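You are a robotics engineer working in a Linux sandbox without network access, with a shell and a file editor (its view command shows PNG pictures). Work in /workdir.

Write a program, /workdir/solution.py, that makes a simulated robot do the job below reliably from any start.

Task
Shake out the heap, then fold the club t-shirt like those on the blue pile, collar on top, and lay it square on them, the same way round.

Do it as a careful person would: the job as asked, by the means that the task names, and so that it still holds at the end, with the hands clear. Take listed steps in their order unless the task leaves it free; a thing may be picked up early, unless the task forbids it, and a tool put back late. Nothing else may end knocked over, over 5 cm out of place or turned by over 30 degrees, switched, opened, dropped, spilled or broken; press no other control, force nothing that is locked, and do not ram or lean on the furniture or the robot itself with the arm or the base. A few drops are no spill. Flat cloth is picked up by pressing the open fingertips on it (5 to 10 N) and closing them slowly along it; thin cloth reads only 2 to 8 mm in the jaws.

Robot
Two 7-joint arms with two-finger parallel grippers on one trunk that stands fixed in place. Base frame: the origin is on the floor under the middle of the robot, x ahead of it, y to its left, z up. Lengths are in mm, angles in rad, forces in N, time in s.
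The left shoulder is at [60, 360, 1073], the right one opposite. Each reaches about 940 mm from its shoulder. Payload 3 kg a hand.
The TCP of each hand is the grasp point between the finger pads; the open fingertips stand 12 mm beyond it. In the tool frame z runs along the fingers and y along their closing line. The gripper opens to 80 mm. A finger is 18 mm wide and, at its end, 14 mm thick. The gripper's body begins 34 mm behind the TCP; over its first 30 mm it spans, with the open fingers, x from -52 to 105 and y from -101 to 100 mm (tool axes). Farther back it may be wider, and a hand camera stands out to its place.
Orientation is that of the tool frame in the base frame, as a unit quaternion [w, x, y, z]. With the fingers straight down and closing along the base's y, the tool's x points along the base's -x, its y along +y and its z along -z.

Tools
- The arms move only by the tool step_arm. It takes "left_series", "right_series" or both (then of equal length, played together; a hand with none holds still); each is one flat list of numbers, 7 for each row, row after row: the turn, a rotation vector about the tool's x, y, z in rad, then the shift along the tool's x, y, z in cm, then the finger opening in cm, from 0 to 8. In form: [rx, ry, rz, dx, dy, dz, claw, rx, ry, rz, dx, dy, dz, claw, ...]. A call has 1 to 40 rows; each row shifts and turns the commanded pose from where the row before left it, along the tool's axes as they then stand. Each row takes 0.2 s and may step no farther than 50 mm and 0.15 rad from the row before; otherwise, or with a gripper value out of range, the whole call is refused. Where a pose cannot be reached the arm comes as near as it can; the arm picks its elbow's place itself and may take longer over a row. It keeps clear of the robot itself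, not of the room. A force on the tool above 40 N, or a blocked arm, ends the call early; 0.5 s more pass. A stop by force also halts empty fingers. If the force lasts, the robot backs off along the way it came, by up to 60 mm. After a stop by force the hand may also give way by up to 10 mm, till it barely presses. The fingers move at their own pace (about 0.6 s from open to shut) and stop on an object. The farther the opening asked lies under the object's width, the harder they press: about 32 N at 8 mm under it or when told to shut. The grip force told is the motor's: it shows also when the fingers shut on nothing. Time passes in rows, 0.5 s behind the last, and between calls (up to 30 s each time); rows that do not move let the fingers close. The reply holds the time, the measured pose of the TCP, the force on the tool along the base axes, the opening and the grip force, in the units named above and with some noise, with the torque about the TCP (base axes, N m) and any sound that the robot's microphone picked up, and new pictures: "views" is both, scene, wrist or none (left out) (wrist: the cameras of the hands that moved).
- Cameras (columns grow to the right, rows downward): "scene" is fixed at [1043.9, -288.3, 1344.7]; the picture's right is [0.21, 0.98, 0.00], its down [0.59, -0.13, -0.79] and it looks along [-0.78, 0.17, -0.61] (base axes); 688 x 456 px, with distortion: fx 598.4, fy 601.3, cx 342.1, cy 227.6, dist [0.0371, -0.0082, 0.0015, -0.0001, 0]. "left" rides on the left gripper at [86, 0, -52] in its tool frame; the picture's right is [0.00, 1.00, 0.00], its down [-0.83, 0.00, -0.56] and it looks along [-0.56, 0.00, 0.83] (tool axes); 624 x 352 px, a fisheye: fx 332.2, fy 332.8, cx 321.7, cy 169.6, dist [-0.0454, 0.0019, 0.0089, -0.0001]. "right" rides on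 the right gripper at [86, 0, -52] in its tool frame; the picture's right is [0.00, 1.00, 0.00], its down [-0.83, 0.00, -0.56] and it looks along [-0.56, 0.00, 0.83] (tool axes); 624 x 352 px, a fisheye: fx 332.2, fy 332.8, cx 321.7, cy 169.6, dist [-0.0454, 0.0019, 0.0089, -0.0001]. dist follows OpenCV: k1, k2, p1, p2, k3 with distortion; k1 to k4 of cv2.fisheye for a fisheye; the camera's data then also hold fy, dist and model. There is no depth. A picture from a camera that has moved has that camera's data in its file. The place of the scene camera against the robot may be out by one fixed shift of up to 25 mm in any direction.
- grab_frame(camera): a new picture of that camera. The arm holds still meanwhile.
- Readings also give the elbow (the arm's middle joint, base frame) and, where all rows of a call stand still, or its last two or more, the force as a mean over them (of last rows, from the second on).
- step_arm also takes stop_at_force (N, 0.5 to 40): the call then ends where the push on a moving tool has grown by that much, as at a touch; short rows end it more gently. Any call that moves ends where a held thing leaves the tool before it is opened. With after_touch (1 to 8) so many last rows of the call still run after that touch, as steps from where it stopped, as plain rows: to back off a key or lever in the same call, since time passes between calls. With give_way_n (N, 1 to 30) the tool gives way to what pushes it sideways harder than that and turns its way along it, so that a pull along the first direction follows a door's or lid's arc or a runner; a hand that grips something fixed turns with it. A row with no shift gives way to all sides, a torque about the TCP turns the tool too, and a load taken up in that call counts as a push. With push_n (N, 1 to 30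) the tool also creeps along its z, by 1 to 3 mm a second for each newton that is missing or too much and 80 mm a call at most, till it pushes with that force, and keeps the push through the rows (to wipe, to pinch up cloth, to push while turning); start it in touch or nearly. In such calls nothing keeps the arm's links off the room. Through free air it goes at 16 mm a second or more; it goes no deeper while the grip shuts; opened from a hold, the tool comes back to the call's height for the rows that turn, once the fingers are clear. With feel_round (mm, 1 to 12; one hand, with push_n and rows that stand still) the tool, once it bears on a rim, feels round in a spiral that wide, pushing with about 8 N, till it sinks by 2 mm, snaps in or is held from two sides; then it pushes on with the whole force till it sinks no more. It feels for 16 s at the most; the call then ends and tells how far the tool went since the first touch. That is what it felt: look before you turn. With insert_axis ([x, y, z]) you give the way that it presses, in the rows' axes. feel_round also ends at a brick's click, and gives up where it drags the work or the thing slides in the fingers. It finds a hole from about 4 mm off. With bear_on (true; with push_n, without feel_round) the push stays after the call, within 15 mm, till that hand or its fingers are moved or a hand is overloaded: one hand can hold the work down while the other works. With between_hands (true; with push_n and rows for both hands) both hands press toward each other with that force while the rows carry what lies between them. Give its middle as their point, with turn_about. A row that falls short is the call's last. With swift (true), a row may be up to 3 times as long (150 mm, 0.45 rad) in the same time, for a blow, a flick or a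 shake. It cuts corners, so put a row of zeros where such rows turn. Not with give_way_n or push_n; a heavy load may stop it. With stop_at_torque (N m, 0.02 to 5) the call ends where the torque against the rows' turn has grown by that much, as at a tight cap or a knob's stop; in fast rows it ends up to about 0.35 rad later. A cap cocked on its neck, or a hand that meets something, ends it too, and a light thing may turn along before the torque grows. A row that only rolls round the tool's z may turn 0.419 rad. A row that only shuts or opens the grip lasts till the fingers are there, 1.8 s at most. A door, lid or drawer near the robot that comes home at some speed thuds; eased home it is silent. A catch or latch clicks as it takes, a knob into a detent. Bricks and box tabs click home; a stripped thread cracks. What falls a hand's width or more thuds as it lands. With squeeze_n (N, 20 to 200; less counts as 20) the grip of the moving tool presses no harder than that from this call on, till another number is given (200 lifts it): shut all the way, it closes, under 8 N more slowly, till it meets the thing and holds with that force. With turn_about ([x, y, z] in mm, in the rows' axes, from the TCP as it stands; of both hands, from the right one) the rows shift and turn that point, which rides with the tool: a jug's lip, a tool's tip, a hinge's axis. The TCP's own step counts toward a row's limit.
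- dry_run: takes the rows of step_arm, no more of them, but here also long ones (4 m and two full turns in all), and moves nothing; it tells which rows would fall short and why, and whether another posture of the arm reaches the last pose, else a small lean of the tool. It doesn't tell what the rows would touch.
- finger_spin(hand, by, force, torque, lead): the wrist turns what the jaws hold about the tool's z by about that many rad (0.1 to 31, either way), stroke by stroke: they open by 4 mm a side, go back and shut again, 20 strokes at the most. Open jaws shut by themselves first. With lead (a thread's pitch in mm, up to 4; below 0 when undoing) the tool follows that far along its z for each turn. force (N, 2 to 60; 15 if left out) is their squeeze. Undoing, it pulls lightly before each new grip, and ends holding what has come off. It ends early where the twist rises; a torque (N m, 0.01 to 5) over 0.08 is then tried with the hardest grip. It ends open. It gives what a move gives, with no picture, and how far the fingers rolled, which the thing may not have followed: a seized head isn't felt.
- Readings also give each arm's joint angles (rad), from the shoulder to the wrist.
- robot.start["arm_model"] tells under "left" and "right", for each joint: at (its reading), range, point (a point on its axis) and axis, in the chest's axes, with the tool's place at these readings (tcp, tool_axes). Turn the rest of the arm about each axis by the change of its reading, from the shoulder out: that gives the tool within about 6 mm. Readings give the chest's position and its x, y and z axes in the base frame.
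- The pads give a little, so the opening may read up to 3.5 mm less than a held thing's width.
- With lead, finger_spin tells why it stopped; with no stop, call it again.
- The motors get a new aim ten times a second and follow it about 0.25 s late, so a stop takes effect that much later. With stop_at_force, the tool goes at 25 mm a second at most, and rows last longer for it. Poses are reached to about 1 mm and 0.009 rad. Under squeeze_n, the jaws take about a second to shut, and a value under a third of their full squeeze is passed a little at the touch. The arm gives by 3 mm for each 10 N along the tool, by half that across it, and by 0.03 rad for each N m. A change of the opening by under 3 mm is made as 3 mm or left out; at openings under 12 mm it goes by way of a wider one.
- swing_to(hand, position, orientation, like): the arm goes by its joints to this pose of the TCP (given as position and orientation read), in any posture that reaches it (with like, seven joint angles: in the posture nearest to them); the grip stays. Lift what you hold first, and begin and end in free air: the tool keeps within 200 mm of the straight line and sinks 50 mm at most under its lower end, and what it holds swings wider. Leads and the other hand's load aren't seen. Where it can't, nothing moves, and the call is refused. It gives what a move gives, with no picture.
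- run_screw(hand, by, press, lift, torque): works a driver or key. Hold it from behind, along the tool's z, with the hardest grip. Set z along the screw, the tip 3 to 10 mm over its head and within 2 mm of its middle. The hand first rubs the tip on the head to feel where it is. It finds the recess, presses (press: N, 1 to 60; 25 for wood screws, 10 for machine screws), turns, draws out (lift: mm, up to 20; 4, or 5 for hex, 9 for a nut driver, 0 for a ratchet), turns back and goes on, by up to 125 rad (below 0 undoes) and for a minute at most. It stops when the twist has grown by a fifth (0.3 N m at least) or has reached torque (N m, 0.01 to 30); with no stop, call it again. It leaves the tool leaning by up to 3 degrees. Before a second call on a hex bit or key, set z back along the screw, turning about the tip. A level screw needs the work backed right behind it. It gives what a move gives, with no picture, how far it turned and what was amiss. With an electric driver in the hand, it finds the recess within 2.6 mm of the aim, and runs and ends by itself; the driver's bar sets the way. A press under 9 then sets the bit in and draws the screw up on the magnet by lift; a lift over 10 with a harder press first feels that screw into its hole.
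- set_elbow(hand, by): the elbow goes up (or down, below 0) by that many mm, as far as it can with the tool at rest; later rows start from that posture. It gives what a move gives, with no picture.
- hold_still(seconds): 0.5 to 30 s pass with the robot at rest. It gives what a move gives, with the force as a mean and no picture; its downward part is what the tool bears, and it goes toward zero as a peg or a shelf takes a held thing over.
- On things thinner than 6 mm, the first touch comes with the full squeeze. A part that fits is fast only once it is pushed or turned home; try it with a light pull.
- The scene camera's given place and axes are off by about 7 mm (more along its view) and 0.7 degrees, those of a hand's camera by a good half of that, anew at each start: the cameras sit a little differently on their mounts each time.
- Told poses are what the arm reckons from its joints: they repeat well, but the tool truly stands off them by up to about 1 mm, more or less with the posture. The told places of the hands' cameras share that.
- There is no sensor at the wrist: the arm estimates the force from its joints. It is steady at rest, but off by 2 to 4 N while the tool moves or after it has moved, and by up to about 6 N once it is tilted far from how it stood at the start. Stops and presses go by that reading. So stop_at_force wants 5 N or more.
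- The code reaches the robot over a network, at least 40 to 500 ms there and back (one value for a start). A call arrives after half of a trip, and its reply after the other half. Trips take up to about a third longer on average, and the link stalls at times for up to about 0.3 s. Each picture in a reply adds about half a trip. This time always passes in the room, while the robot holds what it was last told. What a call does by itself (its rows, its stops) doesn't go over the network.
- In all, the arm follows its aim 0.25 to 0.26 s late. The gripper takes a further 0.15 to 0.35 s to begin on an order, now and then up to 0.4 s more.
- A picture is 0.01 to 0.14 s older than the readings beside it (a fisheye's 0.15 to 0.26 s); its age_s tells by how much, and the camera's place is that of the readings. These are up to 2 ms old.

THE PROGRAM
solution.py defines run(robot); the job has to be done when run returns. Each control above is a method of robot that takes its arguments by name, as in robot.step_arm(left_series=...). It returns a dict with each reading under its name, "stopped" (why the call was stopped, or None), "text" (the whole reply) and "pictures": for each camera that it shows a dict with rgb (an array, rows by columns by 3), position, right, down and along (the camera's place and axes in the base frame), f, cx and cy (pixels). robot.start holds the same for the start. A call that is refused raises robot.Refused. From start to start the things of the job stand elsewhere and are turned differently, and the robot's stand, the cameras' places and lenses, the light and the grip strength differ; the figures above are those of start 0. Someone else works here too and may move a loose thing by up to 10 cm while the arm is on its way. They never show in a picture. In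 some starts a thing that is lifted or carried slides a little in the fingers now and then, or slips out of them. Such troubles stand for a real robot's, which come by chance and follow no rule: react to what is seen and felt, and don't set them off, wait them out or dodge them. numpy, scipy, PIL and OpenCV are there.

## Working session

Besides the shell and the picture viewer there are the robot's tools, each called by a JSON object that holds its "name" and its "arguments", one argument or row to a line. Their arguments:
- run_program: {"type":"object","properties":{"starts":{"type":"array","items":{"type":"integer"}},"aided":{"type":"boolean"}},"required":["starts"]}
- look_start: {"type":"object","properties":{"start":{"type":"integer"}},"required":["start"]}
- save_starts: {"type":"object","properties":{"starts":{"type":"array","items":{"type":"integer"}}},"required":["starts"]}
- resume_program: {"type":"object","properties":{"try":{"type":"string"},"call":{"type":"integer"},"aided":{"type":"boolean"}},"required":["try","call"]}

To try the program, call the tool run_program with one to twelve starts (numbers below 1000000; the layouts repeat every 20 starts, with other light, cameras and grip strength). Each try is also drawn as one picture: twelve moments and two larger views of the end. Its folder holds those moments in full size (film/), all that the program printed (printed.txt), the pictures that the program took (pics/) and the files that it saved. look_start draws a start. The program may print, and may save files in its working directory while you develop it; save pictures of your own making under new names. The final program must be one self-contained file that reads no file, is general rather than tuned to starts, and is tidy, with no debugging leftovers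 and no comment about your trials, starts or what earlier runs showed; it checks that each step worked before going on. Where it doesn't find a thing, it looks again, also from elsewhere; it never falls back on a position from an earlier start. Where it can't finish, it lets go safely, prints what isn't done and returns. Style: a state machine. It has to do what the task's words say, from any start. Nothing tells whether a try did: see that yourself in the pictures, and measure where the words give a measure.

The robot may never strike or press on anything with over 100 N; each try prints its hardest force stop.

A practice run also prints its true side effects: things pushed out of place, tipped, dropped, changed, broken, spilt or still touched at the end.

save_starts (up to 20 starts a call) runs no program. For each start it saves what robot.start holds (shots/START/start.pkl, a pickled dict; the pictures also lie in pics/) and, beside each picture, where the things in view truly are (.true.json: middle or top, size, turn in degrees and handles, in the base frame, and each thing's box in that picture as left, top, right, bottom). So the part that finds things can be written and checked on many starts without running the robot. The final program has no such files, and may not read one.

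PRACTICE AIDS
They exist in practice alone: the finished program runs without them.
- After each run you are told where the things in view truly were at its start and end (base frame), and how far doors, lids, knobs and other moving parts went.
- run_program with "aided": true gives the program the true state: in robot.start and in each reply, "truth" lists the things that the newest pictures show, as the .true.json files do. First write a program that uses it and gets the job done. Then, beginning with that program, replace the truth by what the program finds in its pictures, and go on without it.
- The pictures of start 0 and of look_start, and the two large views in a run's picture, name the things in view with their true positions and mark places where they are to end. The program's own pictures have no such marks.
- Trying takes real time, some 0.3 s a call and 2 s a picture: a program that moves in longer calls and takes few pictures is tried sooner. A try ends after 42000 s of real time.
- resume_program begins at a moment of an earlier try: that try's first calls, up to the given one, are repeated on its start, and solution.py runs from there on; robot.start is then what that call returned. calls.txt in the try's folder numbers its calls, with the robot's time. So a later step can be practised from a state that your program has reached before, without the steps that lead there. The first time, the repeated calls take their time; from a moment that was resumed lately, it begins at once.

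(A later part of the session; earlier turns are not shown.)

```bash
cd /workdir; sed -n 830,1111p core.py; cat tools/tail.py; cat tools/build.sh; cat tools/variant_a.py
```

```text
        for rise in (6, 90):
            goals = {h: p + at(stroke * way, rise) for h, p in goals.items()}
            a.move(goals, tools=postures(goals, a.yaw, tilt), step=12 if rise < 10 else 49)
            stroke = 5

    def swing_pair(self, middle, course, span, step=49.):
        """Carries both hands to either side of middle, the left one towards course, turning
        them with the cloth as far as the wrists allow. They rise mostly after they have turned."""
        a = self.arms
        line, yaws = a.span(), dict(a.yaw)
        start, swing = a.pos('right') + line / 2, wrap(course - heading(line))
        for share in np.linspace(0, 1, 2 + int(abs(swing) / 30))[1:]:
            half = at(towards(heading(line) + share * swing), 0) * (norm(line) + share * (span - norm(line))) / 2
            goals = {h: start + V(share, share, share ** 2) * (middle - start) + SIDE[h] * half for h in HANDS}
            limits = {h: easy_yaw(h, goals[h]) + V(-130, 145) for h in HANDS}
            a.move(goals, {h: np.clip(yaws[h] + share * swing, *limits[h]) for h in HANDS}, step=step)

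    def hang(self, x, y, depth, longest):
        """Lifts the shirt across the robot's front, draws it taut, to longest at most, and shakes it."""
        a = self.arms
        span = max(norm(a.span()) - 15, 215)
        self.swing_pair(V(x, y, TABLE + depth + 55), 90, span)
        self.carry(HANDS)
        a.move({h: a.pos(h) + (0, SIDE[h] * max(longest - span, 20) / 2, 0) for h in HANDS}, step=15)
        self.carry(HANDS, stop_at_force=5)
        a.move({h: a.pos(h) - (0, SIDE[h] * 8, 0) for h in HANDS})
        self.shake(HANDS)

    def lay_away(self, depth, lagging=None):
        """Lowers the hanging shirt in front of the table and draws it up over the edge, away from
        the robot, which smooths it. The lagging hand stops a little short of the other."""
        a = self.arms
        y, lag = {h: a.pos(h)[1] for h in HANDS}, {h: 45 * (h == lagging) for h in HANDS}
        reach = {h: SHOULDER[h][0] + np.sqrt(LAY_REACH ** 2 - (y[h] - SHOULDER[h][1]) ** 2) for h in HANDS}
        end = min(TABLE_NEAR + 20 + depth, *(reach[h] + lag[h] for h in HANDS))
        for height in (depth + 40, depth - 100):
            a.move({h: (350, y[h], TABLE + height) for h in HANDS})
        a.move({h: (end - lag[h] - 65, y[h], TABLE + 75) for h in HANDS}, step=42)
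        self.put_down({h: V(end - lag[h], y[h], TABLE + 24) for h in HANDS}, V(1, 0))

    def lay_back(self, depth):
        """Trails the hanging shirt onto the table from far out, towards the robot."""
        a = self.arms
        for x, height in ((895, depth + 5), (535, 75)):
            a.move({h: (x, a.pos(h)[1], TABLE + height) for h in HANDS}, step=40)
        self.put_down({h: V(470, a.pos(h)[1], TABLE + 24) for h in HANDS}, V(-1, 0))

    def fold_over(self, ends, height):
        """Carries the held edge over in an arch and puts it down at {hand: place}."""
        a = self.arms
        ways = {h: ends[h] - a.pos(h)[:2] for h in HANDS}
        for left, rise in ((0.86, 0.15), (0.56, 0.39), (0.44, 0.39), (0.14, 0.15)):
            a.move({h: at(ends[h] - left * ways[h], TABLE + 22 + rise * norm(ways[h])) for h in HANDS}, step=32)
        self.put_down({h: at(ends[h], TABLE + height) for h in HANDS}, unit(sum(ways.values())), 0)

    # ---- states

    def find_pile(self):
        self.see_pile()
        self.home = self.board.copy()
        return self.clear_table

    def clear_table(self):
        if self.slide_pile(BOARD_ASIDE, (55, 28, 15), self.home[1])[1] > 60:
            raise Stuck('the pile could not be slid aside')
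        return self.shake_out

    def shake_out(self):
        """The right hand takes the heap by its top, shakes it and trails it out."""
        a, points = self.arms, self.see_shirt().points
        middle = points[np.argmin(norm(points - points.mean(0)))]
        height = 13 if self.shirt.share > 0.3 else (92, 50, 13)[min(self.misses, 2)]
        a.gap['right'] = 50.
        a.move({'left': (400, 370, 1120), 'right': at(middle, TABLE + height + 75)})
        a.shift(['right'], (0, 0, -75), step=30)
        a.grip(['right'], 0.)
        a.shift(['right'], (0, 0, 40))
        a.play()
        if not a.holds('right'):
            self.misses += 1
            return self.shake_out
        a.shift(['right'], (0, 0, 100))
        a.to('right', (630, 60, TABLE + 500))
        self.carry(['right'])
        self.shake(['right'])
        a.to('right', (610, 160, TABLE + 400), step=35)
        a.to('right', (610, -230, TABLE + 75), step=42)
        a.to('right', (610, -310, TABLE + 35), step=35)
        self.let_go(['right'])
        self.holder, self.tip = 'left', self.see_shirt().sharpest_corner(range(60, 121, 15))
        return self.hang_from_tip

    def begin_again(self):
        """Chooses a corner to hang the shirt from."""
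        self.tip = self.shirt.sharpest_corner(range(110, 251, 20))
        self.holder = min(HANDS, key=lambda h: stretch(h, self.tip[0]))
        return self.hang_from_tip

    def hang_from_tip(self):
        """One hand hangs the shirt from a corner, shakes it and trails it out to its own side."""
        a, hand = self.arms, self.holder
        if stretch(hand, self.tip[0]) > PINCH_REACH:
            return self.shake_out

        def go(x, aside, height, **options):
            a.to(hand, (x, aside * SIDE[hand] + LAY_Y, TABLE + height), **options)

        self.rest(OTHER[hand])
        self.pinch_along({hand: self.tip[0]}, self.tip[1])
        a.shift([hand], (0, 0, 100))
        go(630, 0, 630, yaw=-60 if hand == 'left' else 10)
        self.carry([hand])
        self.shake([hand])
        go(520, -160, 560, step=40)
        go(745, 215, 150, yaw=-75 if hand == 'left' else -15, step=42)
        go(800, 310, 90, step=35)
        self.carry([hand])
        return self.stretch_ends

    def stretch_ends(self):
        """The free hand takes the corner that hung lowest. If the two are the shirt's far ends,
        it is stretched between them and laid down; else it is hung from the new corner."""
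        a, holder, free = self.arms, self.holder, OTHER[self.holder]
        shirt = self.see_shirt({free: (630, 70 * SIDE[free] + LAY_Y)})
        end = shirt.inside(shirt.outermost(V(-0.45, SIDE[free])))
        self.hangs += 1
        long = norm(end[0] - a.pos(holder)[:2]) > 475 - 30 * self.hangs
        if not long or a.thickness(holder) > ONE_CORNER + self.hangs - 1 or stretch(free, end[0]) > PINCH_REACH:
            a.shift([holder], (0, -SIDE[holder] * 25, -55))
            self.let_go([holder])
            self.holder, self.tip = free, end
            return self.hang_from_tip
        self.pinch_along({free: end[0]}, end[1])
        self.hang(480, LAY_Y, 335, 590)
        self.lay_away(335)
        self.hangs, self.taken = 0, []
        return self.spread

    def spread(self):
        """Shakes and lays out the shirt by its best pair of corners, until it lies open and face up.
        The first time it is drawn over the table's edge, if it can be."""
        shirt = self.see_shirt()
        self.shirt_pose = pose = shirt.locate()
        if shirt.lies_open(pose):
            return self.fold_first_side

        def cost(hold):
            return hold.cost + 10 * self.taken[-4:].count(hold.part) + 40 * (not self.taken and not hold.away)

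        hold = min(shirt.holds(pose), key=cost, default=None)
        if not hold or hold.cost > 190 or shirt.share < (0.6 if len(self.taken) > 6 else 0.42):
            return self.begin_again
        self.taken.append(hold.part)
        self.pinch_pair(hold.places)
        if hold.away:
            self.hang(480, -55, hold.depth, 500)
            self.lay_away(hold.depth, hold.hem_hand if hold.part == 'sleeve' else None)
        else:
            self.hang(680, LAY_Y, hold.depth, 500)
            self.lay_back(hold.depth)
        return self.spread

    def fold_first_side(self):
        """Lifts the shirt on the line of a side fold, so that the side falls onto its back, and
        lays it face down."""
        a = self.arms
        self.pinch_pair(self.shirt.first_fold(self.shirt_pose))
        self.swing_pair(V(740, STRIP_Y[hem_hand(self.shirt_pose)], TABLE + 420), 90, norm(a.span()) + 4)
        self.lay_back(350)
        return self.fold_other_side

    def fold_other_side(self):
        """Checks the first fold, then folds the far side over by its hem corner and its sleeve."""
        shirt, hand = self.see_shirt(), hem_hand(self.shirt_pose)
        far = SIDE[hand]
        pose = fit_outline(outline(OPEN_HALF, FOLDED_HALF) * (1, far), shirt.mask, V(-10, -5, 0, 5, 10) - 90 * far)
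        edge, crooked = shirt.side_line(pose, -far)
        parts = (np.linspace((25, HEM[1]), (230, HEM[1]), 8), np.linspace((0, HEM[1] - 25), (0, -70), 8),
                 COLLAR, np.array([SEAM, (375, 215)]))
        errors = [crooked, *(far * edge + (HEM_FOLD, FOLD)), *(shirt.misfit(pose, part * (1, far)) for part in parts)]
        sleeve = np.linspace(shirt.part(pose, 'sleeve', far)[0], to_table(pose, (368, 195 * far)), 12)
        places = {hand: shirt.part(pose, 'hem', far)[0],
                  OTHER[hand]: next((p for p in sleeve if stretch(OTHER[hand], p) < 810), sleeve[-1])}
        if not within(errors, (14, 22, 20, 20, 22, 22, 26)) or shirt.face_up or not can_take(places):
            return self.spread
        self.shirt_pose, ends = pose, {}
        for h, p in places.items():
            u, v = to_local(pose, p)
            fold = np.interp(u, (0, 440), edge + 2 * far * V(HEM_FOLD, FOLD))
            ends[h] = to_table(pose, (u, 2 * fold - v + far * (16 if h == hand else 34)))
        self.pinch_along(places, towards(pose[2]))
        self.fold_over(ends, 32)
        return self.bring_pile

    def see_folded(self, half, z):
        """Fits the folded outline to the shirt; gives how far the cloth goes beyond it and falls short of it."""
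        shirt, polygon = self.see_shirt(z=z), outline(half, half)
        self.shirt_pose = pose = fit_outline(polygon, shirt.mask, self.shirt_pose[2] + V(-8, 0, 8))
        return edge_distance(paint(to_table(pose, polygon)))(shirt.points).max(), shirt.distance(to_table(pose, along_edges(polygon))).max()

    def pinch_across(self, places, floor):
        """Pinches the strip at {hand: (u, v)}, closing along it."""
        pose = self.shirt_pose
        self.pinch({h: to_table(pose, p) for h, p in places.items()}, dict.fromkeys(HANDS, wrap(pose[2] + 90, 0, 180)), floor)

    def bring_pile(self):
        """Checks the folded strip, then slides the board to where both hands reach over the pile."""
        if not within(self.see_folded(FOLDED_HALF, TABLE + 7), (18, 30)):
            return self.spread
        self.see_pile()
        room = 15 if hem_hand(self.shirt_pose) == 'left' else 62
        goal = placing_pose(self.board[0], self.home, self.shirt.points[:, 1].max() + room)
        self.slide_pile(goal, (40, 20, 12), goal[1] - 12)
        return self.lay_on_pile

    def lay_on_pile(self):
        """Lifts the strip by its shoulders and lays it on the pile: the lower half from the far
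        edge to the near one, the upper half back over it."""
        a, pose, pile, shirt = self.arms, self.shirt_pose, self.board, self.shirt
        across = {h: shirt.side(pose, -SIDE[h], 395) + SIDE[h] * 17 for h in HANDS}
        along = {h: shirt.end(pose, 1, v) - 12 for h, v in across.items()}
        self.pinch_across({h: (along[h], across[h]) for h in HANDS}, TABLE + 4)
        span, length = norm(a.span()) + 4, np.mean([*along.values()]) - shirt.end(pose, -1, 0) - 8

        def over(u, height):
            return {h: at(to_table(pile, (u, SIDE[h] * span / 2)), PILE_TOP + height) for h in HANDS}

        a.shift(HANDS, at(-60 * towards(pose[2]), 120), step=35)
        self.swing_pair(at(to_table(pose, (110, 0)), TABLE + length), heading(a.span()), span)
        self.carry(HANDS)
        a.shift(HANDS, (0, 0, 80))
        self.swing_pair(at(to_table(pile, (55, 0)), PILE_TOP + length + 35), pile[2] + 90, span, step=35)
        self.carry(HANDS)
        a.move(over(55, length + 8), step=15)
        a.move(over(-145, length - 190), step=25)
        self.carry(HANDS)
        a.move(over(15, 85), step=25)
        self.put_down(over(62, 38), towards(pile[2]))
        self.placed = True
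        return self.check_result

    def check_result(self):
        self.see_pile()
        return self.return_pile

    def return_pile(self):
        self.slide_pile(self.home, (22, 22, 12), self.home[1] - 60)
        return None

    def recover(self):
        """Lays down what is still held, well on the table, and begins again from how it lies."""
        a = self.arms
        held = [h for h in HANDS if a.holds(h)]
        if held:
            x, y, z = np.mean([a.pos(h) for h in held], 0)
            if z > TABLE + 120:
                a.shift(held, (700 - x, LAY_Y - y, 0), step=35)
                a.shift(held, (-170, 0, TABLE + 60 - z), step=35)
            else:
                a.shift(held, (max(490 - x, 0), 0, 0), step=20)
            a.play()
        self.let_go(HANDS)
        a.play()
        return self.spread

    def run(self, state=None):
        state = state or self.find_pile
        while state:
            try:
                if self.arms.reply['t'] > 1000 and state != self.return_pile:
                    raise Stuck('the shirt could not be folded in time')
                state = state()
            except Lost as trouble:
                print('Trying again:', trouble)
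                state = self.recover
            except Stuck as trouble:
                print('Not done:', trouble)
                state = None


def run(robot):
    Job(robot).run()


# ================================================================ practice only
import sys as _sys, time as _time
_T0 = _time.time(); _LIMIT = int(__import__('os').environ.get('LIM', 300))
_play = Arms.play
def _noisy_play(self, views=None, **options):
    want = {h: self.pose[h][0] for h in HANDS if self.rows[h]}; n = max(map(len, self.rows.values())); t = self.reply['t']
    real = not hasattr(self.robot, 'pile_boxes')
    ok = _play(self, views or ('both' if real and _noisy_play.t0 else None), **options); L = self.reply
    f = _sys._getframe(1); name = f.f_code.co_name if f.f_code.co_name != 'carry' else f.f_back.f_code.co_name
    _noisy_play.calls += (n + 39) // 40
    if real and 'scene' in L.get('pictures', {}): cv2.imwrite(f'scene_{_noisy_play.calls:03d}.png', L['pictures']['scene']['rgb'][..., ::-1])
    if n: print(f" #{_noisy_play.calls} {name[:9]} n{n} {L['t']:.0f}+{L['t'] - t - n * .2:.1f}", *[f"{h[0]}{np.round(L[h + '_position']).astype(int).tolist()}e{norm(V(*L[h + '_position']) - want[h]):.0f} g{L[h + '_finger_gap']:.1f} q{L[h + '_joint angles'][4]:.1f},{L[h + '_joint angles'][5]:.1f}".replace(', ', ',') for h in want], (L['stopped'] or '')[8:70],
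                *[l[:170] for l in L['text'].split('\n') if 'out of reach' in l or 'meet' in l])
    if L['t'] > _LIMIT + _noisy_play.t0: raise SystemError('practice limit')
    return ok
_noisy_play.calls = 0; _noisy_play.t0 = 0
Arms.play = _noisy_play
def _r(e): return str([np.round(x).astype(int).tolist() if isinstance(x, (float, np.floating, np.ndarray)) else {k[0]: np.round(v).astype(int).tolist() for k, v in x.items()} if isinstance(x, dict) else x for x in e]).replace(' ', '').replace("'", '')
def _trace(cls, name):
    f = getattr(cls, name)
    def g(self, *a, **k):
        if name in ('fold_first_side',): _noisy_play.t0 = int(__import__('os').environ.get('LIM', 150))
        r = f(self, *a, **k); L = self.arms.reply if cls is Job else None
        if name == 'locate': print('  fit', np.round(r), 'up' if self.face_up else 'down', 'share', round(self.share, 2))
        elif name == 'holds': r = sorted(r, key=lambda h: h.cost); print('  holds', *[_r(h[:4]) for h in r[:4]], r and _r([r[0].places]))
        elif name == 'see_pile': print('  board', np.round(self.board), [(t['centre'][:2], round(t['yaw'] + 90)) for t in L.get('truth') or [] if t['name'] == 'shirt board'])
        elif name == 'see_shirt':
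            for t in L.get('truth') or []:
                if t['name'] == 'club t-shirt' and 'own_corners' in t: print('  own', str(np.array(t['own_corners'] + [t['neck']], int).tolist()).replace(' ', ''), t.get('lies_open'))
        else: print('==', name, '->', r and r.__name__, f"t{L['t']:.0f} r{_time.time() - _T0:.0f}")
        return r
    g.__name__ = name; setattr(cls, name, g)
_trace(Shirt, 'locate'); _trace(Shirt, 'holds')
_within = within
def within(errors, limits):
    r = _within(errors, limits); name = _sys._getframe(1).f_code.co_name; print('  check', name, r, np.round(errors).astype(int).tolist(), limits)
    return r if name == 'lies_open' else _within(errors, 2.0 * V(*limits))
for _n in 'see_pile see_shirt clear_table shake_out begin_again hang_from_tip stretch_ends spread fold_first_side fold_other_side bring_pile lay_on_pile check_result return_pile'.split(): _trace(Job, _n)
#!/bin/bash
cd /workdir; cat core.py tools/tail.py $@ > dev.py
class _A:
    def fold_hem(self):
        """Checks the strip, then folds its hem over onto the shoulders."""
        if not within(self.see_folded(FOLDED_HALF, TABLE + 7), (18, 26)):
            return self.spread
        pose = self.shirt_pose
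        across = {h: -SIDE[h] * SIDE[hem_hand(pose)] * (HEM_FOLD - 16) for h in HANDS}
        self.pinch_across({h: (self.shirt.end(pose, -1, v) + 12, v) for h, v in across.items()}, TABLE + 2)
        self.fold_over({h: to_table(pose, (HEM_PLACE - 28, v)) for h, v in across.items()}, 40)
        return self.bring_pile_a

    def bring_pile_a(self):
        """Checks the folded shirt, then slides the board to where both hands reach over the pile."""
        if not within(self.see_folded(PACKET_HALF, TABLE + 12), (18, 26)):
            return self.spread
        self.see_pile()
        goal = placing_pose(self.board[0], self.home, self.shirt.points[:, 1].max() + 18)
        self.slide_pile(goal, (40, 20, 12), goal[1] - 12)
        return self.lay_on_pile_a

    def lay_on_pile_a(self):
        """Lifts the folded shirt by its shoulders, through all layers, and trails it onto the pile
        from the near edge to the far one, which turns it collar up."""
        a, pose, pile, half = self.arms, self.shirt_pose, self.board, FOLD - 22
        held = np.mean([self.shirt.end(pose, 1, side * half) for side in (1, -1)]) - 18
        self.pinch_across({h: (held, -SIDE[h] * half) for h in HANDS}, TABLE + 4)
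        length, edge = held - self.shirt.end(pose, -1, 0), FOLDED_SIZE[0] / 2
        end = (length - (NECK[0] - held)) / 2 - 18

        def over(u, height):
            return {h: at(to_table(pile, (u, SIDE[h] * half)), PILE_TOP + height) for h in HANDS}

        a.shift(HANDS, at(-110 * towards(pose[2]), 150), step=32)
        a.shift(HANDS, (0, 0, length - 95), step=35)
        self.swing_pair(at(to_table(pile, (-edge + 20, 0)), PILE_TOP + length + 35), pile[2] + 90, 2 * half, step=35)
        self.carry(HANDS)
        a.move(over(-edge - 10, length), step=18)
        a.move(over(end - 55, 85), step=25)
        self.put_down(over(end, 34), towards(pile[2]))
        self.placed = True
        return self.check_result


for _n in ('fold_hem','bring_pile_a','lay_on_pile_a'): setattr(Job,_n,getattr(_A,_n)); _trace(Job,_n)
_bring = Job.bring_pile
def bring_pile(self): return self.fold_hem() if self.home[2] > 20 else _bring(self)
Job.bring_pile = bring_pile
_first = Job.fold_first_side
def fold_first_side(self):
    if self.home[2] > 20: STRIP_Y['right'] = -127.
    return _first(self)
Job.fold_first_side = fold_first_side
```

```bash
cd /workdir; cat tools/tops.py; sed -n '/#57 /,$p' runs/011_start1/printed.txt | cut -c1-220; ls runs/011_start1/pics | tail -50 | tr '\n' ' '
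```

```text
import sys,glob,os; sys.path.insert(0,'/workdir/tools')
from geo import *; from mont import mont
def tops(run,s=2.0,x0=370,x1=1000,y0=-420,y1=340,z=743):
    out=[]; d=run+'/pics' if os.path.isdir(run+'/pics') else run
    for n in sorted({os.path.basename(f)[:3] for f in glob.glob(d+'/???_*.png')}):
        C=[load(f) for f in (f'{d}/{n}_left.png',f'{d}/{n}_right.png') if os.path.exists(f)]
        C=[c for c in C if abs(c['position'][2]-1280)<12 and abs(c['along'][2]+.92)<.02 and c['position'][1]<100]
        if not C: continue
        X,Y=np.meshgrid(np.arange(x1,x0,-s),np.arange(y1,y0,-s),indexing='ij'); acc=0; W=1e-9
        for c in C:
            uv=project(c,np.stack([X,Y,np.full_like(X,z)],-1)); u,v=uv[...,0],uv[...,1]; a=np.abs(u-c['cx'])
            w=((u>1)&(u<622)&(v>1)&(v<350))*np.where((v>228)&(a>80)&(a<160+.9*(v-228)),1e-4,1)*np.exp(-a/25)*1e6
            acc=acc+ortho(c,z,x0,x1,y0,y1,s)*w[...,None]; W=W+w
        out.append((n,grid((acc/W[...,None]).astype(np.uint8),x1,y1,s)))
    return out
if __name__=='__main__':
    A=[a for a in sys.argv[1:] if '=' not in a]; K=dict(a.split('=') for a in sys.argv[1:] if '=' in a)
    T=[(r[-7:]+' '+t[0],t[1]) for r in A for t in tops(r,float(K.get('s',2.5))) if int(K.get('a',0))<=int(t[0])<=int(K.get('b',999))]
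    mont([t[1] for t in T],'/workdir/view/a.png',int(K.get('c',5)),1,[t[0] for t in T])
 #57 shake n10 268+1.1 l[679,95,1194]e1 g3.2 q-0.5,1.6 r[680,-316,1194]e1 g3.8 q0.0,1.4 
 #58 put_down n24 274+0.8 l[471,95,764]e1 g3.0 q-0.6,0.9 r[471,-316,764]e2 g3.8 q0.2,0.7 
== spread -> spread t274 r6426
 #59 look n17 278+1.3 l[540,32,1213]e2 g79.7 q-0.2,1.7 r[539,-231,1213]e1 g79.9 q0.0,1.6 
  own [[438,-323,742],[762,-325,742],[867,45,748],[526,45,741],[609,152,742]] 0.91
  fit [ 596. -311.   89.] up share 0.92
  check lies_open True [6, 19, 5, 7, 12, -1] (22, 22, 20, 22, 45, 40)
== spread -> fold_first_side t278 r6472
 #60 pinch n17 288+6.2 l[731,106,774]e1 g4.1 q-0.9,1.0 r[700,-304,774]e2 g4.6 q0.3,0.6 
 #61 put_down n29 294+0.7 l[470,80,764]e1 g3.8 q-0.8,1.0 r[470,-335,764]e2 g3.2 q0.2,0.7 
== fold_first_side -> fold_other_side t294 r6779
 #62 look n17 299+1.0 l[539,32,1212]e2 g79.7 q-0.2,1.7 r[539,-231,1212]e1 g79.9 q0.0,1.6 
  own [[709,-369,742],[509,-348,748],[596,43,753],[819,-2,742],[568,117,742]] 0.77
  check fold_other_side True [3, -10, 3, 6, 19, 9, 4] (14, 22, 20, 20, 22, 22, 26)
 #63 pinch n18 309+6.5 l[779,-12,776]e0 g3.8 q-0.9,0.8 r[687,-352,773]e2 g3.2 q0.5,0.6 
 #64 put_down n11 313+1.5 l[568,-3,771]e1 g3.8 q-0.9,0.8 r[562,-348,771]e2 g3.2 q0.5,0.4 
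== fold_other_side -> bring_pile t313 r7074
 #65 look n18 317+1.0 l[539,32,1212]e2 g79.9 q-0.2,1.7 r[540,-231,1212]e1 g79.7 q0.0,1.6 
  own [[572,-356,752],[527,-352,747],[593,40,751],[595,9,759],[567,115,742]] 0.48
  check fold_hem True [14, 25] (18, 26)
 #66 pinch n20 324+2.5 l[449,-342,783]e2 g0.0 q-1.4,0.7 r[594,-355,775]e2 g2.7 q0.6,0.5 
Trying again: the cloth is not in the fingers
 #67 recover n1 325+0.7 r[594,-355,775]e2 g2.7 q0.6,0.5 
 #68 recover n3 327+2.0 l[450,-341,872]e3 g40.0 q-1.3,0.8 r[594,-355,865]e2 g39.7 q0.4,0.6 
 #69 look n15 332+1.4 l[540,32,1213]e2 g79.9 q-0.2,1.7 r[539,-230,1211]e1 g79.7 q-0.0,1.6 
  own [[536,-368,760],[525,-367,746],[598,23,751],[599,-7,759],[573,99,742]] 0.48
  fit [ 617. -377.   89.] down share 0.47
  holds [158,shoulder,True,right] [163,shoulder,False,right] [201,sleeve,True,right] [271,sleeve,False,right] [{r:[468,-355],l:[474,42]}]
 #70 pinch n17 337+1.9 l[474,44,773]e2 g5.1 q-1.1,0.7 r[468,-356,772]e3 g4.1 q0.6,0.2 
 #71 hang n9 339+0.7 l[479,137,1195]e2 g5.1 q-0.5,1.5 r[479,-247,1194]e2 g3.8 q-0.2,1.4 
 #72 hang n4 341+1.2 l[480,160,1196]e35 g5.1 q-0.6,1.5 r[480,-269,1193]e36 g3.8 q-0.2,1.4 in row 3 (left hand): the force on the tool changed by as much
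 #73 shake n10 344+0.6 l[479,153,1195]e2 g5.1 q-0.5,1.5 r[480,-261,1194]e2 g3.8 q-0.1,1.4 
 #74 put_down n22 349+0.8 l[839,151,763]e2 g5.1 q-1.1,0.7 r[840,-263,765]e3 g4.1 q0.1,0.4 
== spread -> spread t349 r7676
 #75 look n18 354+1.2 l[538,31,1211]e2 g79.9 q-0.2,1.7 r[540,-231,1213]e1 g79.9 q0.1,1.6 
  own [[609,-284,751],[828,-264,743],[755,127,741],[501,90,748],[767,203,742]] 0.79
  fit [ 772. -259.   93.] up share 0.81
  check lies_open False [64, 20, 6, 40, 19, 3] (22, 22, 20, 22, 45, 40)
  holds [40,shoulder,False,right] [75,sleeve,True,right] [75,sleeve,False,right] [105,shoulder,True,right] [{r:[622,-269],l:[607,136]}]
 #76 pinch n16 363+6.2 l[607,137,773]e2 g3.5 q-1.0,0.8 r[622,-270,774]e1 g4.1 q0.0,0.4 
 #77 hang n9 366+0.6 l[678,85,1194]e2 g3.5 q-0.6,1.6 r[680,-307,1196]e2 g4.1 q0.0,1.5 
 #78 hang n4 368+1.3 l[678,109,1193]e31 g3.5 q-0.6,1.6 r[680,-330,1195]e30 g4.1 q0.0,1.4 in row 3 (right hand): the force on the tool changed by as muc
 #79 shake n10 372+1.7 l[678,103,1194]e2 g3.5 q-0.6,1.6 r[680,-324,1196]e2 g4.1 q0.0,1.4 
 #80 put_down n24 378+1.4 l[471,103,765]e2 g3.2 q-0.8,0.9 r[471,-324,764]e2 g3.8 q0.1,0.7 
== spread -> spread t378 r8243
 #81 look n17 382+1.0 l[540,32,1213]e2 g79.9 q-0.2,1.7 r[540,-231,1213]e1 g79.9 q0.0,1.6 
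  own [[436,-317,752],[772,-309,753],[866,50,741],[516,63,741],[610,159,742]] 0.93
  fit [ 584. -300.   86.] up share 0.95
  check lies_open False [15, 26, 11, 12, 18, -4] (22, 22, 20, 22, 45, 40)
  holds [69,shoulder,True,right] [71,shoulder,False,right] [74,shoulder,False,right] [116,hem,True,left] [{r:[747,-294],l:[756,97]}]
 #82 pinch n17 392+6.8 l[757,97,774]e1 g3.0 q-1.0,1.1 r[748,-297,774]e3 g3.5 q0.2,0.7 
 #83 hang n11 396+1.3 l[482,135,1196]e2 g3.0 q-0.5,1.5 r[481,-244,1195]e1 g3.5 q-0.1,1.4 
 #84 hang n5 398+1.0 l[481,157,1195]e38 g3.0 q-0.6,1.5 r[480,-265,1194]e40 g3.5 q-0.1,1.4 in row 3 (right hand): the force on the tool changed by as muc
 #85 shake n10 401+1.3 l[481,149,1196]e1 g3.0 q-0.6,1.5 r[479,-257,1196]e2 g3.5 q-0.1,1.4 
 #86 put_down n22 407+1.4 l[839,148,764]e2 g3.0 q-1.2,0.7 r[840,-259,765]e2 g3.5 q0.1,0.4 
== spread -> spread t407 r8590
 #87 look n18 412+1.2 l[538,30,1212]e2 g79.9 q-0.2,1.7 r[539,-231,1212]e1 g79.9 q0.0,1.6 
  own [[549,-285,752],[861,-266,741],[764,123,742],[441,92,750],[707,199,742]] 0.89
  fit [ 707. -265.   92.] up share 0.91
  check lies_open True [18, 16, 4, 10, 14, 2] (22, 22, 20, 22, 45, 40)
== spread -> fold_first_side t412 r8629
 #88 pinch n18 418+3.1 l[818,161,774]e1 g3.2 q-0.8,0.9 r[810,-260,774]e2 g3.5 q0.1,0.9 
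 #89 put_down n30 425+0.6 l[470,85,764]e0 g3.2 q-0.6,0.9 r[470,-340,764]e1 g3.2 q0.1,0.7 
== fold_first_side -> fold_other_side t425 r8791
 #90 look n17 434+5.5 l[538,30,1212]e1 g79.9 q-0.3,1.7 r[538,-231,1213]e1 g79.9 q0.0,1.6 
  own [[697,-339,742],[518,-336,753],[589,57,747],[781,32,741],[515,130,742]] 0.73
  check fold_other_side True [3, -4, 5, 10, 14, 14, 6] (14, 22, 20, 20, 22, 22, 26)
 #91 pinch n18 441+3.0 l[752,15,775]e1 g3.0 q-1.0,1.1 r[679,-324,774]e1 g3.5 q0.3,0.6 
 #92 put_down n11 444+0.7 l[568,20,772]e1 g3.0 q-1.1,0.9 r[561,-320,773]e1 g3.5 q0.3,0.3 
== fold_other_side -> bring_pile t444 r9019
 #93 look n18 448+1.1 l[539,31,1212]e1 g79.9 q-0.3,1.7 r[539,-230,1213]e1 g79.9 q0.0,1.6 
  own [[562,-332,752],[536,-339,755],[602,49,747],[577,37,756],[529,122,742]] 0.49
  check fold_hem True [13, 22] (18, 26)
 #94 pinch n20 455+2.4 l[444,-334,781]e2 g0.0 q-1.4,0.8 r[590,-336,776]e2 g3.0 q0.4,0.4 
Traceback (most recent call last):
  File "solution.py", line 1111, in run
    Job(robot).run()
    ~~~~~~~~~~~~~~^^
  File "solution.py", line 1101, in run
    state = state()
  File "solution.py", line 1197, in bring_pile
    def bring_pile(self): return self.fold_hem() if self.home[2] > 20 else _bring(self)
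                                 ~~~~~~~~~~~~~^^
  File "solution.py", line 1136, in g
    r = f(self, *a, **k); L = self.arms.reply if cls is Job else None
  File "solution.py", line 1159, in fold_hem
    self.pinch_across({h: (self.shirt.end(pose, -1, v) + 12, v) for h, v in across.items()}, TABLE + 2)
    ~~~~~~~~~~~~~~~~~^^^^^^^^^^^^^^^^^^^^^^^^^^^^^^^^^^^^^^^^^^^^^^^^^^^^^^^^^^^^^^^^^^^^^^^^^^^^^^^^^^
  File "solution.py", line 1033, in pinch_across
    self.pinch({h: to_table(pose, p) for h, p in places.items()}, dict.fromkeys(HANDS, wrap(pose[2] + 90, 0, 180)), floor)
    ~~~~~~~~~~^^^^^^^^^^^^^^^^^^^^^^^^^^^^^^^^^^^^^^^^^^^^^^^^^^^^^^^^^^^^^^^^^^^^^^^^^^^^^^^^^^^^^^^^^^^^^^^^^^^^^^^^^^^^
  File "solution.py", line 793, in pinch
    if not a.play():
           ~~~~~~^^
  File "solution.py", line 1127, in _noisy_play
    if L['t'] > _LIMIT + _noisy_play.t0: raise SystemError('practice limit')
                                         ^^^^^^^^^^^^^^^^^^^^^^^^^^^^^^^^^^^
SystemError: practice limit
054_right.json 054_right.png 062_left.json 062_left.png 062_right.json 062_right.png 069_left.json 069_left.png 069_right.json 069_right.png 077_left.json 077_left.png 077_right.json 077_right.png 085_left.json 085_left.png 085_right.json 085_right.png 089_left.json 089_left.png 089_right.json 089_right.png 093_left.json 093_left.png 093_right.json 093_right.png 098_left.json 098_left.png 098_right.json 098_right.png 105_left.json 105_left.png 105_right.json 105_right.png 112_left.json 112_left.png 112_right.json 112_right.png 119_left.json 119_left.png 119_right.json 119_right.png 123_left.json 123_left.png 123_right.json 123_right.png 127_left.json 127_left.png 127_right.json 127_right.png 
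```

```bash
cd /workdir; python3 tools/tops.py runs/011_start1 a=85 b=130 s=1.8 c=4; python3 -c "
from PIL import Image; print(Image.open('/workdir/view/a.png').size)"
```

```text
(1692, 1050)
```

View /workdir/view/a.png

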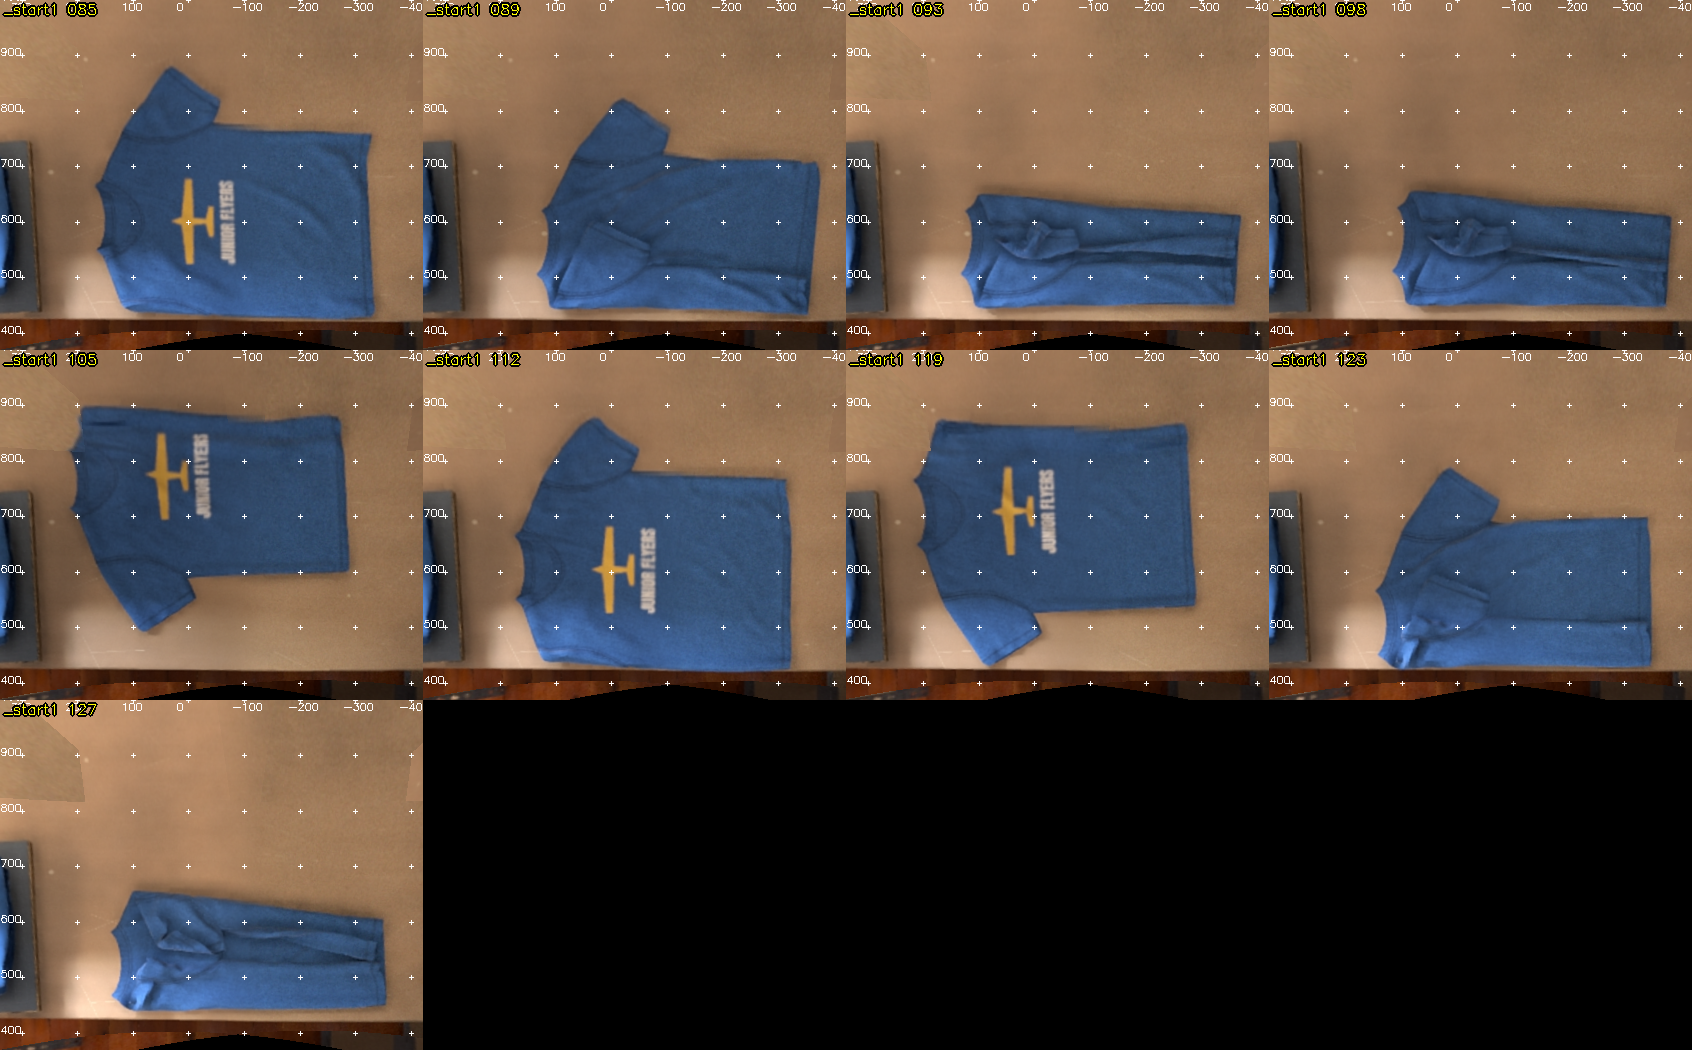

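```bash
cd /workdir; grep -E "^==|holds|fit|check" runs/011_start1/printed.txt | head -40 | cut -c1-200; echo; grep -E "^==|holds|fit|check|Trying" runs/011_start4/printed.txt | cut -c1-200; python3 tools/tops.py runs/011_start1 runs/011_start4 a=0 b=84 s=2.4 c=6; cat tools/geo.py | head -40
```

```text
== clear_table -> shake_out t14 r31
== shake_out -> hang_from_tip t36 r337
== hang_from_tip -> stretch_ends t59 r752
== stretch_ends -> hang_from_tip t61 r804
== hang_from_tip -> stretch_ends t85 r1156
== stretch_ends -> spread t112 r2099
  fit [ 629. -275.   55.] down share 0.48
  holds [126,hem,True,left] [126,hem,True,right] [201,shoulder,True,right] [206,shoulder,False,right] [{l:[550,-197],r:[775,-358]}]
== spread -> spread t141 r2766
  fit [856. -50. 182.] up share 0.88
  check lies_open False [2, 21, 0, 5, 21, -88] (22, 22, 20, 22, 45, 40)
  holds []
== spread -> begin_again t146 r2919
== begin_again -> hang_from_tip t146 r2919
== hang_from_tip -> stretch_ends t166 r3302
== stretch_ends -> spread t191 r4364
  fit [ 908. -309.  130.] down share 0.49
  holds [33,sleeve,True,right] [68,shoulder,True,right] [73,shoulder,False,right] [103,sleeve,False,right] [{r:[781,-395],l:[509,-202]}]
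== spread -> spread t216 r5107
  fit [ 653. -277.   90.] down share 0.88
  holds [52,shoulder,True,right] [57,shoulder,False,right] [57,sleeve,True,right] [72,shoulder,False,right] [{r:[507,-260],l:[509,122]}]
== spread -> spread t245 r5836
  fit [ 705. -259.   85.] up share 0.82
  check lies_open False [37, 7, 8, 56, 27, -5] (22, 22, 20, 22, 45, 40)
  holds [24,shoulder,False,right] [63,sleeve,True,right] [63,sleeve,False,right] [89,shoulder,True,right] [{r:[559,-233],l:[598,155]}]
== spread -> spread t274 r6426
  fit [ 596. -311.   89.] up share 0.92
  check lies_open True [6, 19, 5, 7, 12, -1] (22, 22, 20, 22, 45, 40)
== spread -> fold_first_side t278 r6472
== fold_first_side -> fold_other_side t294 r6779
  check fold_other_side True [3, -10, 3, 6, 19, 9, 4] (14, 22, 20, 20, 22, 22, 26)
== fold_other_side -> bring_pile t313 r7074
  check fold_hem True [14, 25] (18, 26)
  fit [ 617. -377.   89.] down share 0.47
  holds [158,shoulder,True,right] [163,shoulder,False,right] [201,sleeve,True,right] [271,sleeve,False,right] [{r:[468,-355],l:[474,42]}]
== spread -> spread t349 r7676
  fit [ 772. -259.   93.] up share 0.81
  check lies_open False [64, 20, 6, 40, 19, 3] (22, 22, 20, 22, 45, 40)
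  holds [40,shoulder,False,right] [75,sleeve,True,right] [75,sleeve,False,right] [105,shoulder,True,right] [{r:[622,-269],l:[607,136]}]
== spread -> spread t378 r8243

== clear_table -> shake_out t23 r53
== shake_out -> hang_from_tip t49 r406
== hang_from_tip -> stretch_ends t73 r757
== stretch_ends -> spread t93 r1182
  fit [474. -85.   1.] down share 0.77
  holds [69,hem,True,left] [69,hem,True,right] [113,sleeve,True,right] [183,sleeve,False,right] [{l:[491,80],r:[495,-235]}]
== spread -> spread t123 r1983
  fit [867. -39. 185.] down share 0.95
  holds []
== spread -> begin_again t129 r2018
== begin_again -> hang_from_tip t129 r2018
== hang_from_tip -> stretch_ends t155 r2677
Trying again: a hand was stopped
  fit [667.  72. 269.] down share 0.33
  holds [172,shoulder,True,left] [177,shoulder,False,left] [206,sleeve,True,left] [276,sleeve,False,left] [{l:[527,123],r:[510,-324]}]
== spread -> begin_again t186 r3337
== begin_again -> hang_from_tip t186 r3337
Trying again: a hand did not get to the cloth
  fit [667.  71. 269.] down share 0.33
  holds [170,shoulder,True,left] [175,shoulder,False,left] [208,sleeve,True,left] [278,sleeve,False,left] [{l:[527,123],r:[510,-322]}]
== spread -> begin_again t192 r3354
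== begin_again -> hang_from_tip t192 r3354
Trying again: a hand did not get to the cloth
  fit [667.  72. 269.] down share 0.33
  holds [172,shoulder,True,left] [177,shoulder,False,left] [207,sleeve,True,left] [277,sleeve,False,left] [{l:[528,124],r:[511,-324]}]
== spread -> begin_again t199 r3368
== begin_again -> hang_from_tip t199 r3368
Trying again: a hand did not get to the cloth
  fit [667.  72. 269.] down share 0.33
  holds [170,shoulder,True,left] [175,shoulder,False,left] [207,sleeve,True,left] [277,sleeve,False,left] [{l:[527,123],r:[510,-322]}]
== spread -> begin_again t206 r3387
== begin_again -> hang_from_tip t206 r3387
Trying again: a hand did not get to the cloth
  fit [665.  68. 269.] down share 0.34
  holds [170,shoulder,True,left] [175,shoulder,False,left] [207,sleeve,True,left] [277,sleeve,False,left] [{l:[525,119],r:[507,-326]}]
== spread -> begin_again t213 r3437
== begin_again -> hang_from_tip t213 r3437
== hang_from_tip -> stretch_ends t234 r4199
== stretch_ends -> spread t255 r5030
  fit [956.  58. 226.] down share 0.5
  holds [76,sleeve,True,left] [114,shoulder,True,left] [119,shoulder,False,left] [146,sleeve,False,left] [{l:[788,150],r:[551,-19]}]
Trying again: a hand was stopped
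  fit [ 645. -339.   73.] down share 0.36
  holds [106,sleeve,True,right] [156,shoulder,True,right] [161,shoulder,False,right] [176,sleeve,False,right] [{r:[510,-275],l:[527,62]}]
== spread -> begin_again t290 r5913
== begin_again -> hang_from_tip t290 r5913
import numpy as np, cv2, json, pickle
def project(cam, P):
    P=np.asarray(P,float); d=P-np.asarray(cam['position'])
    x=d@np.asarray(cam['right']); y=d@np.asarray(cam['down']); z=d@np.asarray(cam['along'])
    k=cam['dist']
    if cam['model']=='fisheye':
        r=np.hypot(x,y)+1e-9; th=np.arctan2(r,z); t2=th*th
        s=th*(1+t2*(k[0]+t2*(k[1]+t2*(k[2]+t2*k[3]))))/r
        u,v=x*s,y*s; ok=th<1.25
    else:
        zz=np.maximum(z,1e-3); a,b=x/zz,y/zz; r2=a*a+b*b; g=1+r2*(k[0]+r2*(k[1]+r2*k[4]))
        u=a*g+2*k[2]*a*b+k[3]*(r2+2*a*a); v=b*g+k[2]*(r2+2*b*b)+2*k[3]*a*b; ok=(z>1)&(r2<1.2)
    U=np.where(ok,cam['f']*u+cam['cx'],-1e4); V=np.where(ok,cam['fy']*v+cam['cy'],-1e4)
    return np.stack([U,V],-1)
def ortho(cam,z=740,x0=250,x1=1150,y0=-700,y1=800,s=2.0):
    # picture: up = +x, left = +y
    xs=np.arange(x1,x0,-s); ys=np.arange(y1,y0,-s)
    X,Y=np.meshgrid(xs,ys,indexing='ij')
    uv=project(cam,np.stack([X,Y,np.full_like(X,z)],-1)).astype(np.float32)
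    return cv2.remap(np.ascontiguousarray(cam['rgb'][...,::-1]),uv[...,0],uv[...,1],cv2.INTER_LINEAR)
def grid(im,x1=1150,y1=800,s=2.0,step=100):
    im=im.copy()
    for x in range(0,1500,step):
        r=int((x1-x)/s)
        if 0<=r<im.shape[0]:
            cv2.putText(im,str(x),(0,r),0,0.35,(255,255,255),1)
            for y in range(-1000,1000,step):
                c=int((y1-y)/s); cv2.drawMarker(im,(c,r),(255,255,255),0,5,1)
    for y in range(-1000,1000,step):
        c=int((y1-y)/s); cv2.putText(im,str(y),(c-12,10),0,0.35,(255,255,255),1)
    return im
def load(png):
    cam=json.load(open(png[:-4]+'.json')); cam['rgb']=cv2.imread(png)[...,::-1].copy(); return cam
```

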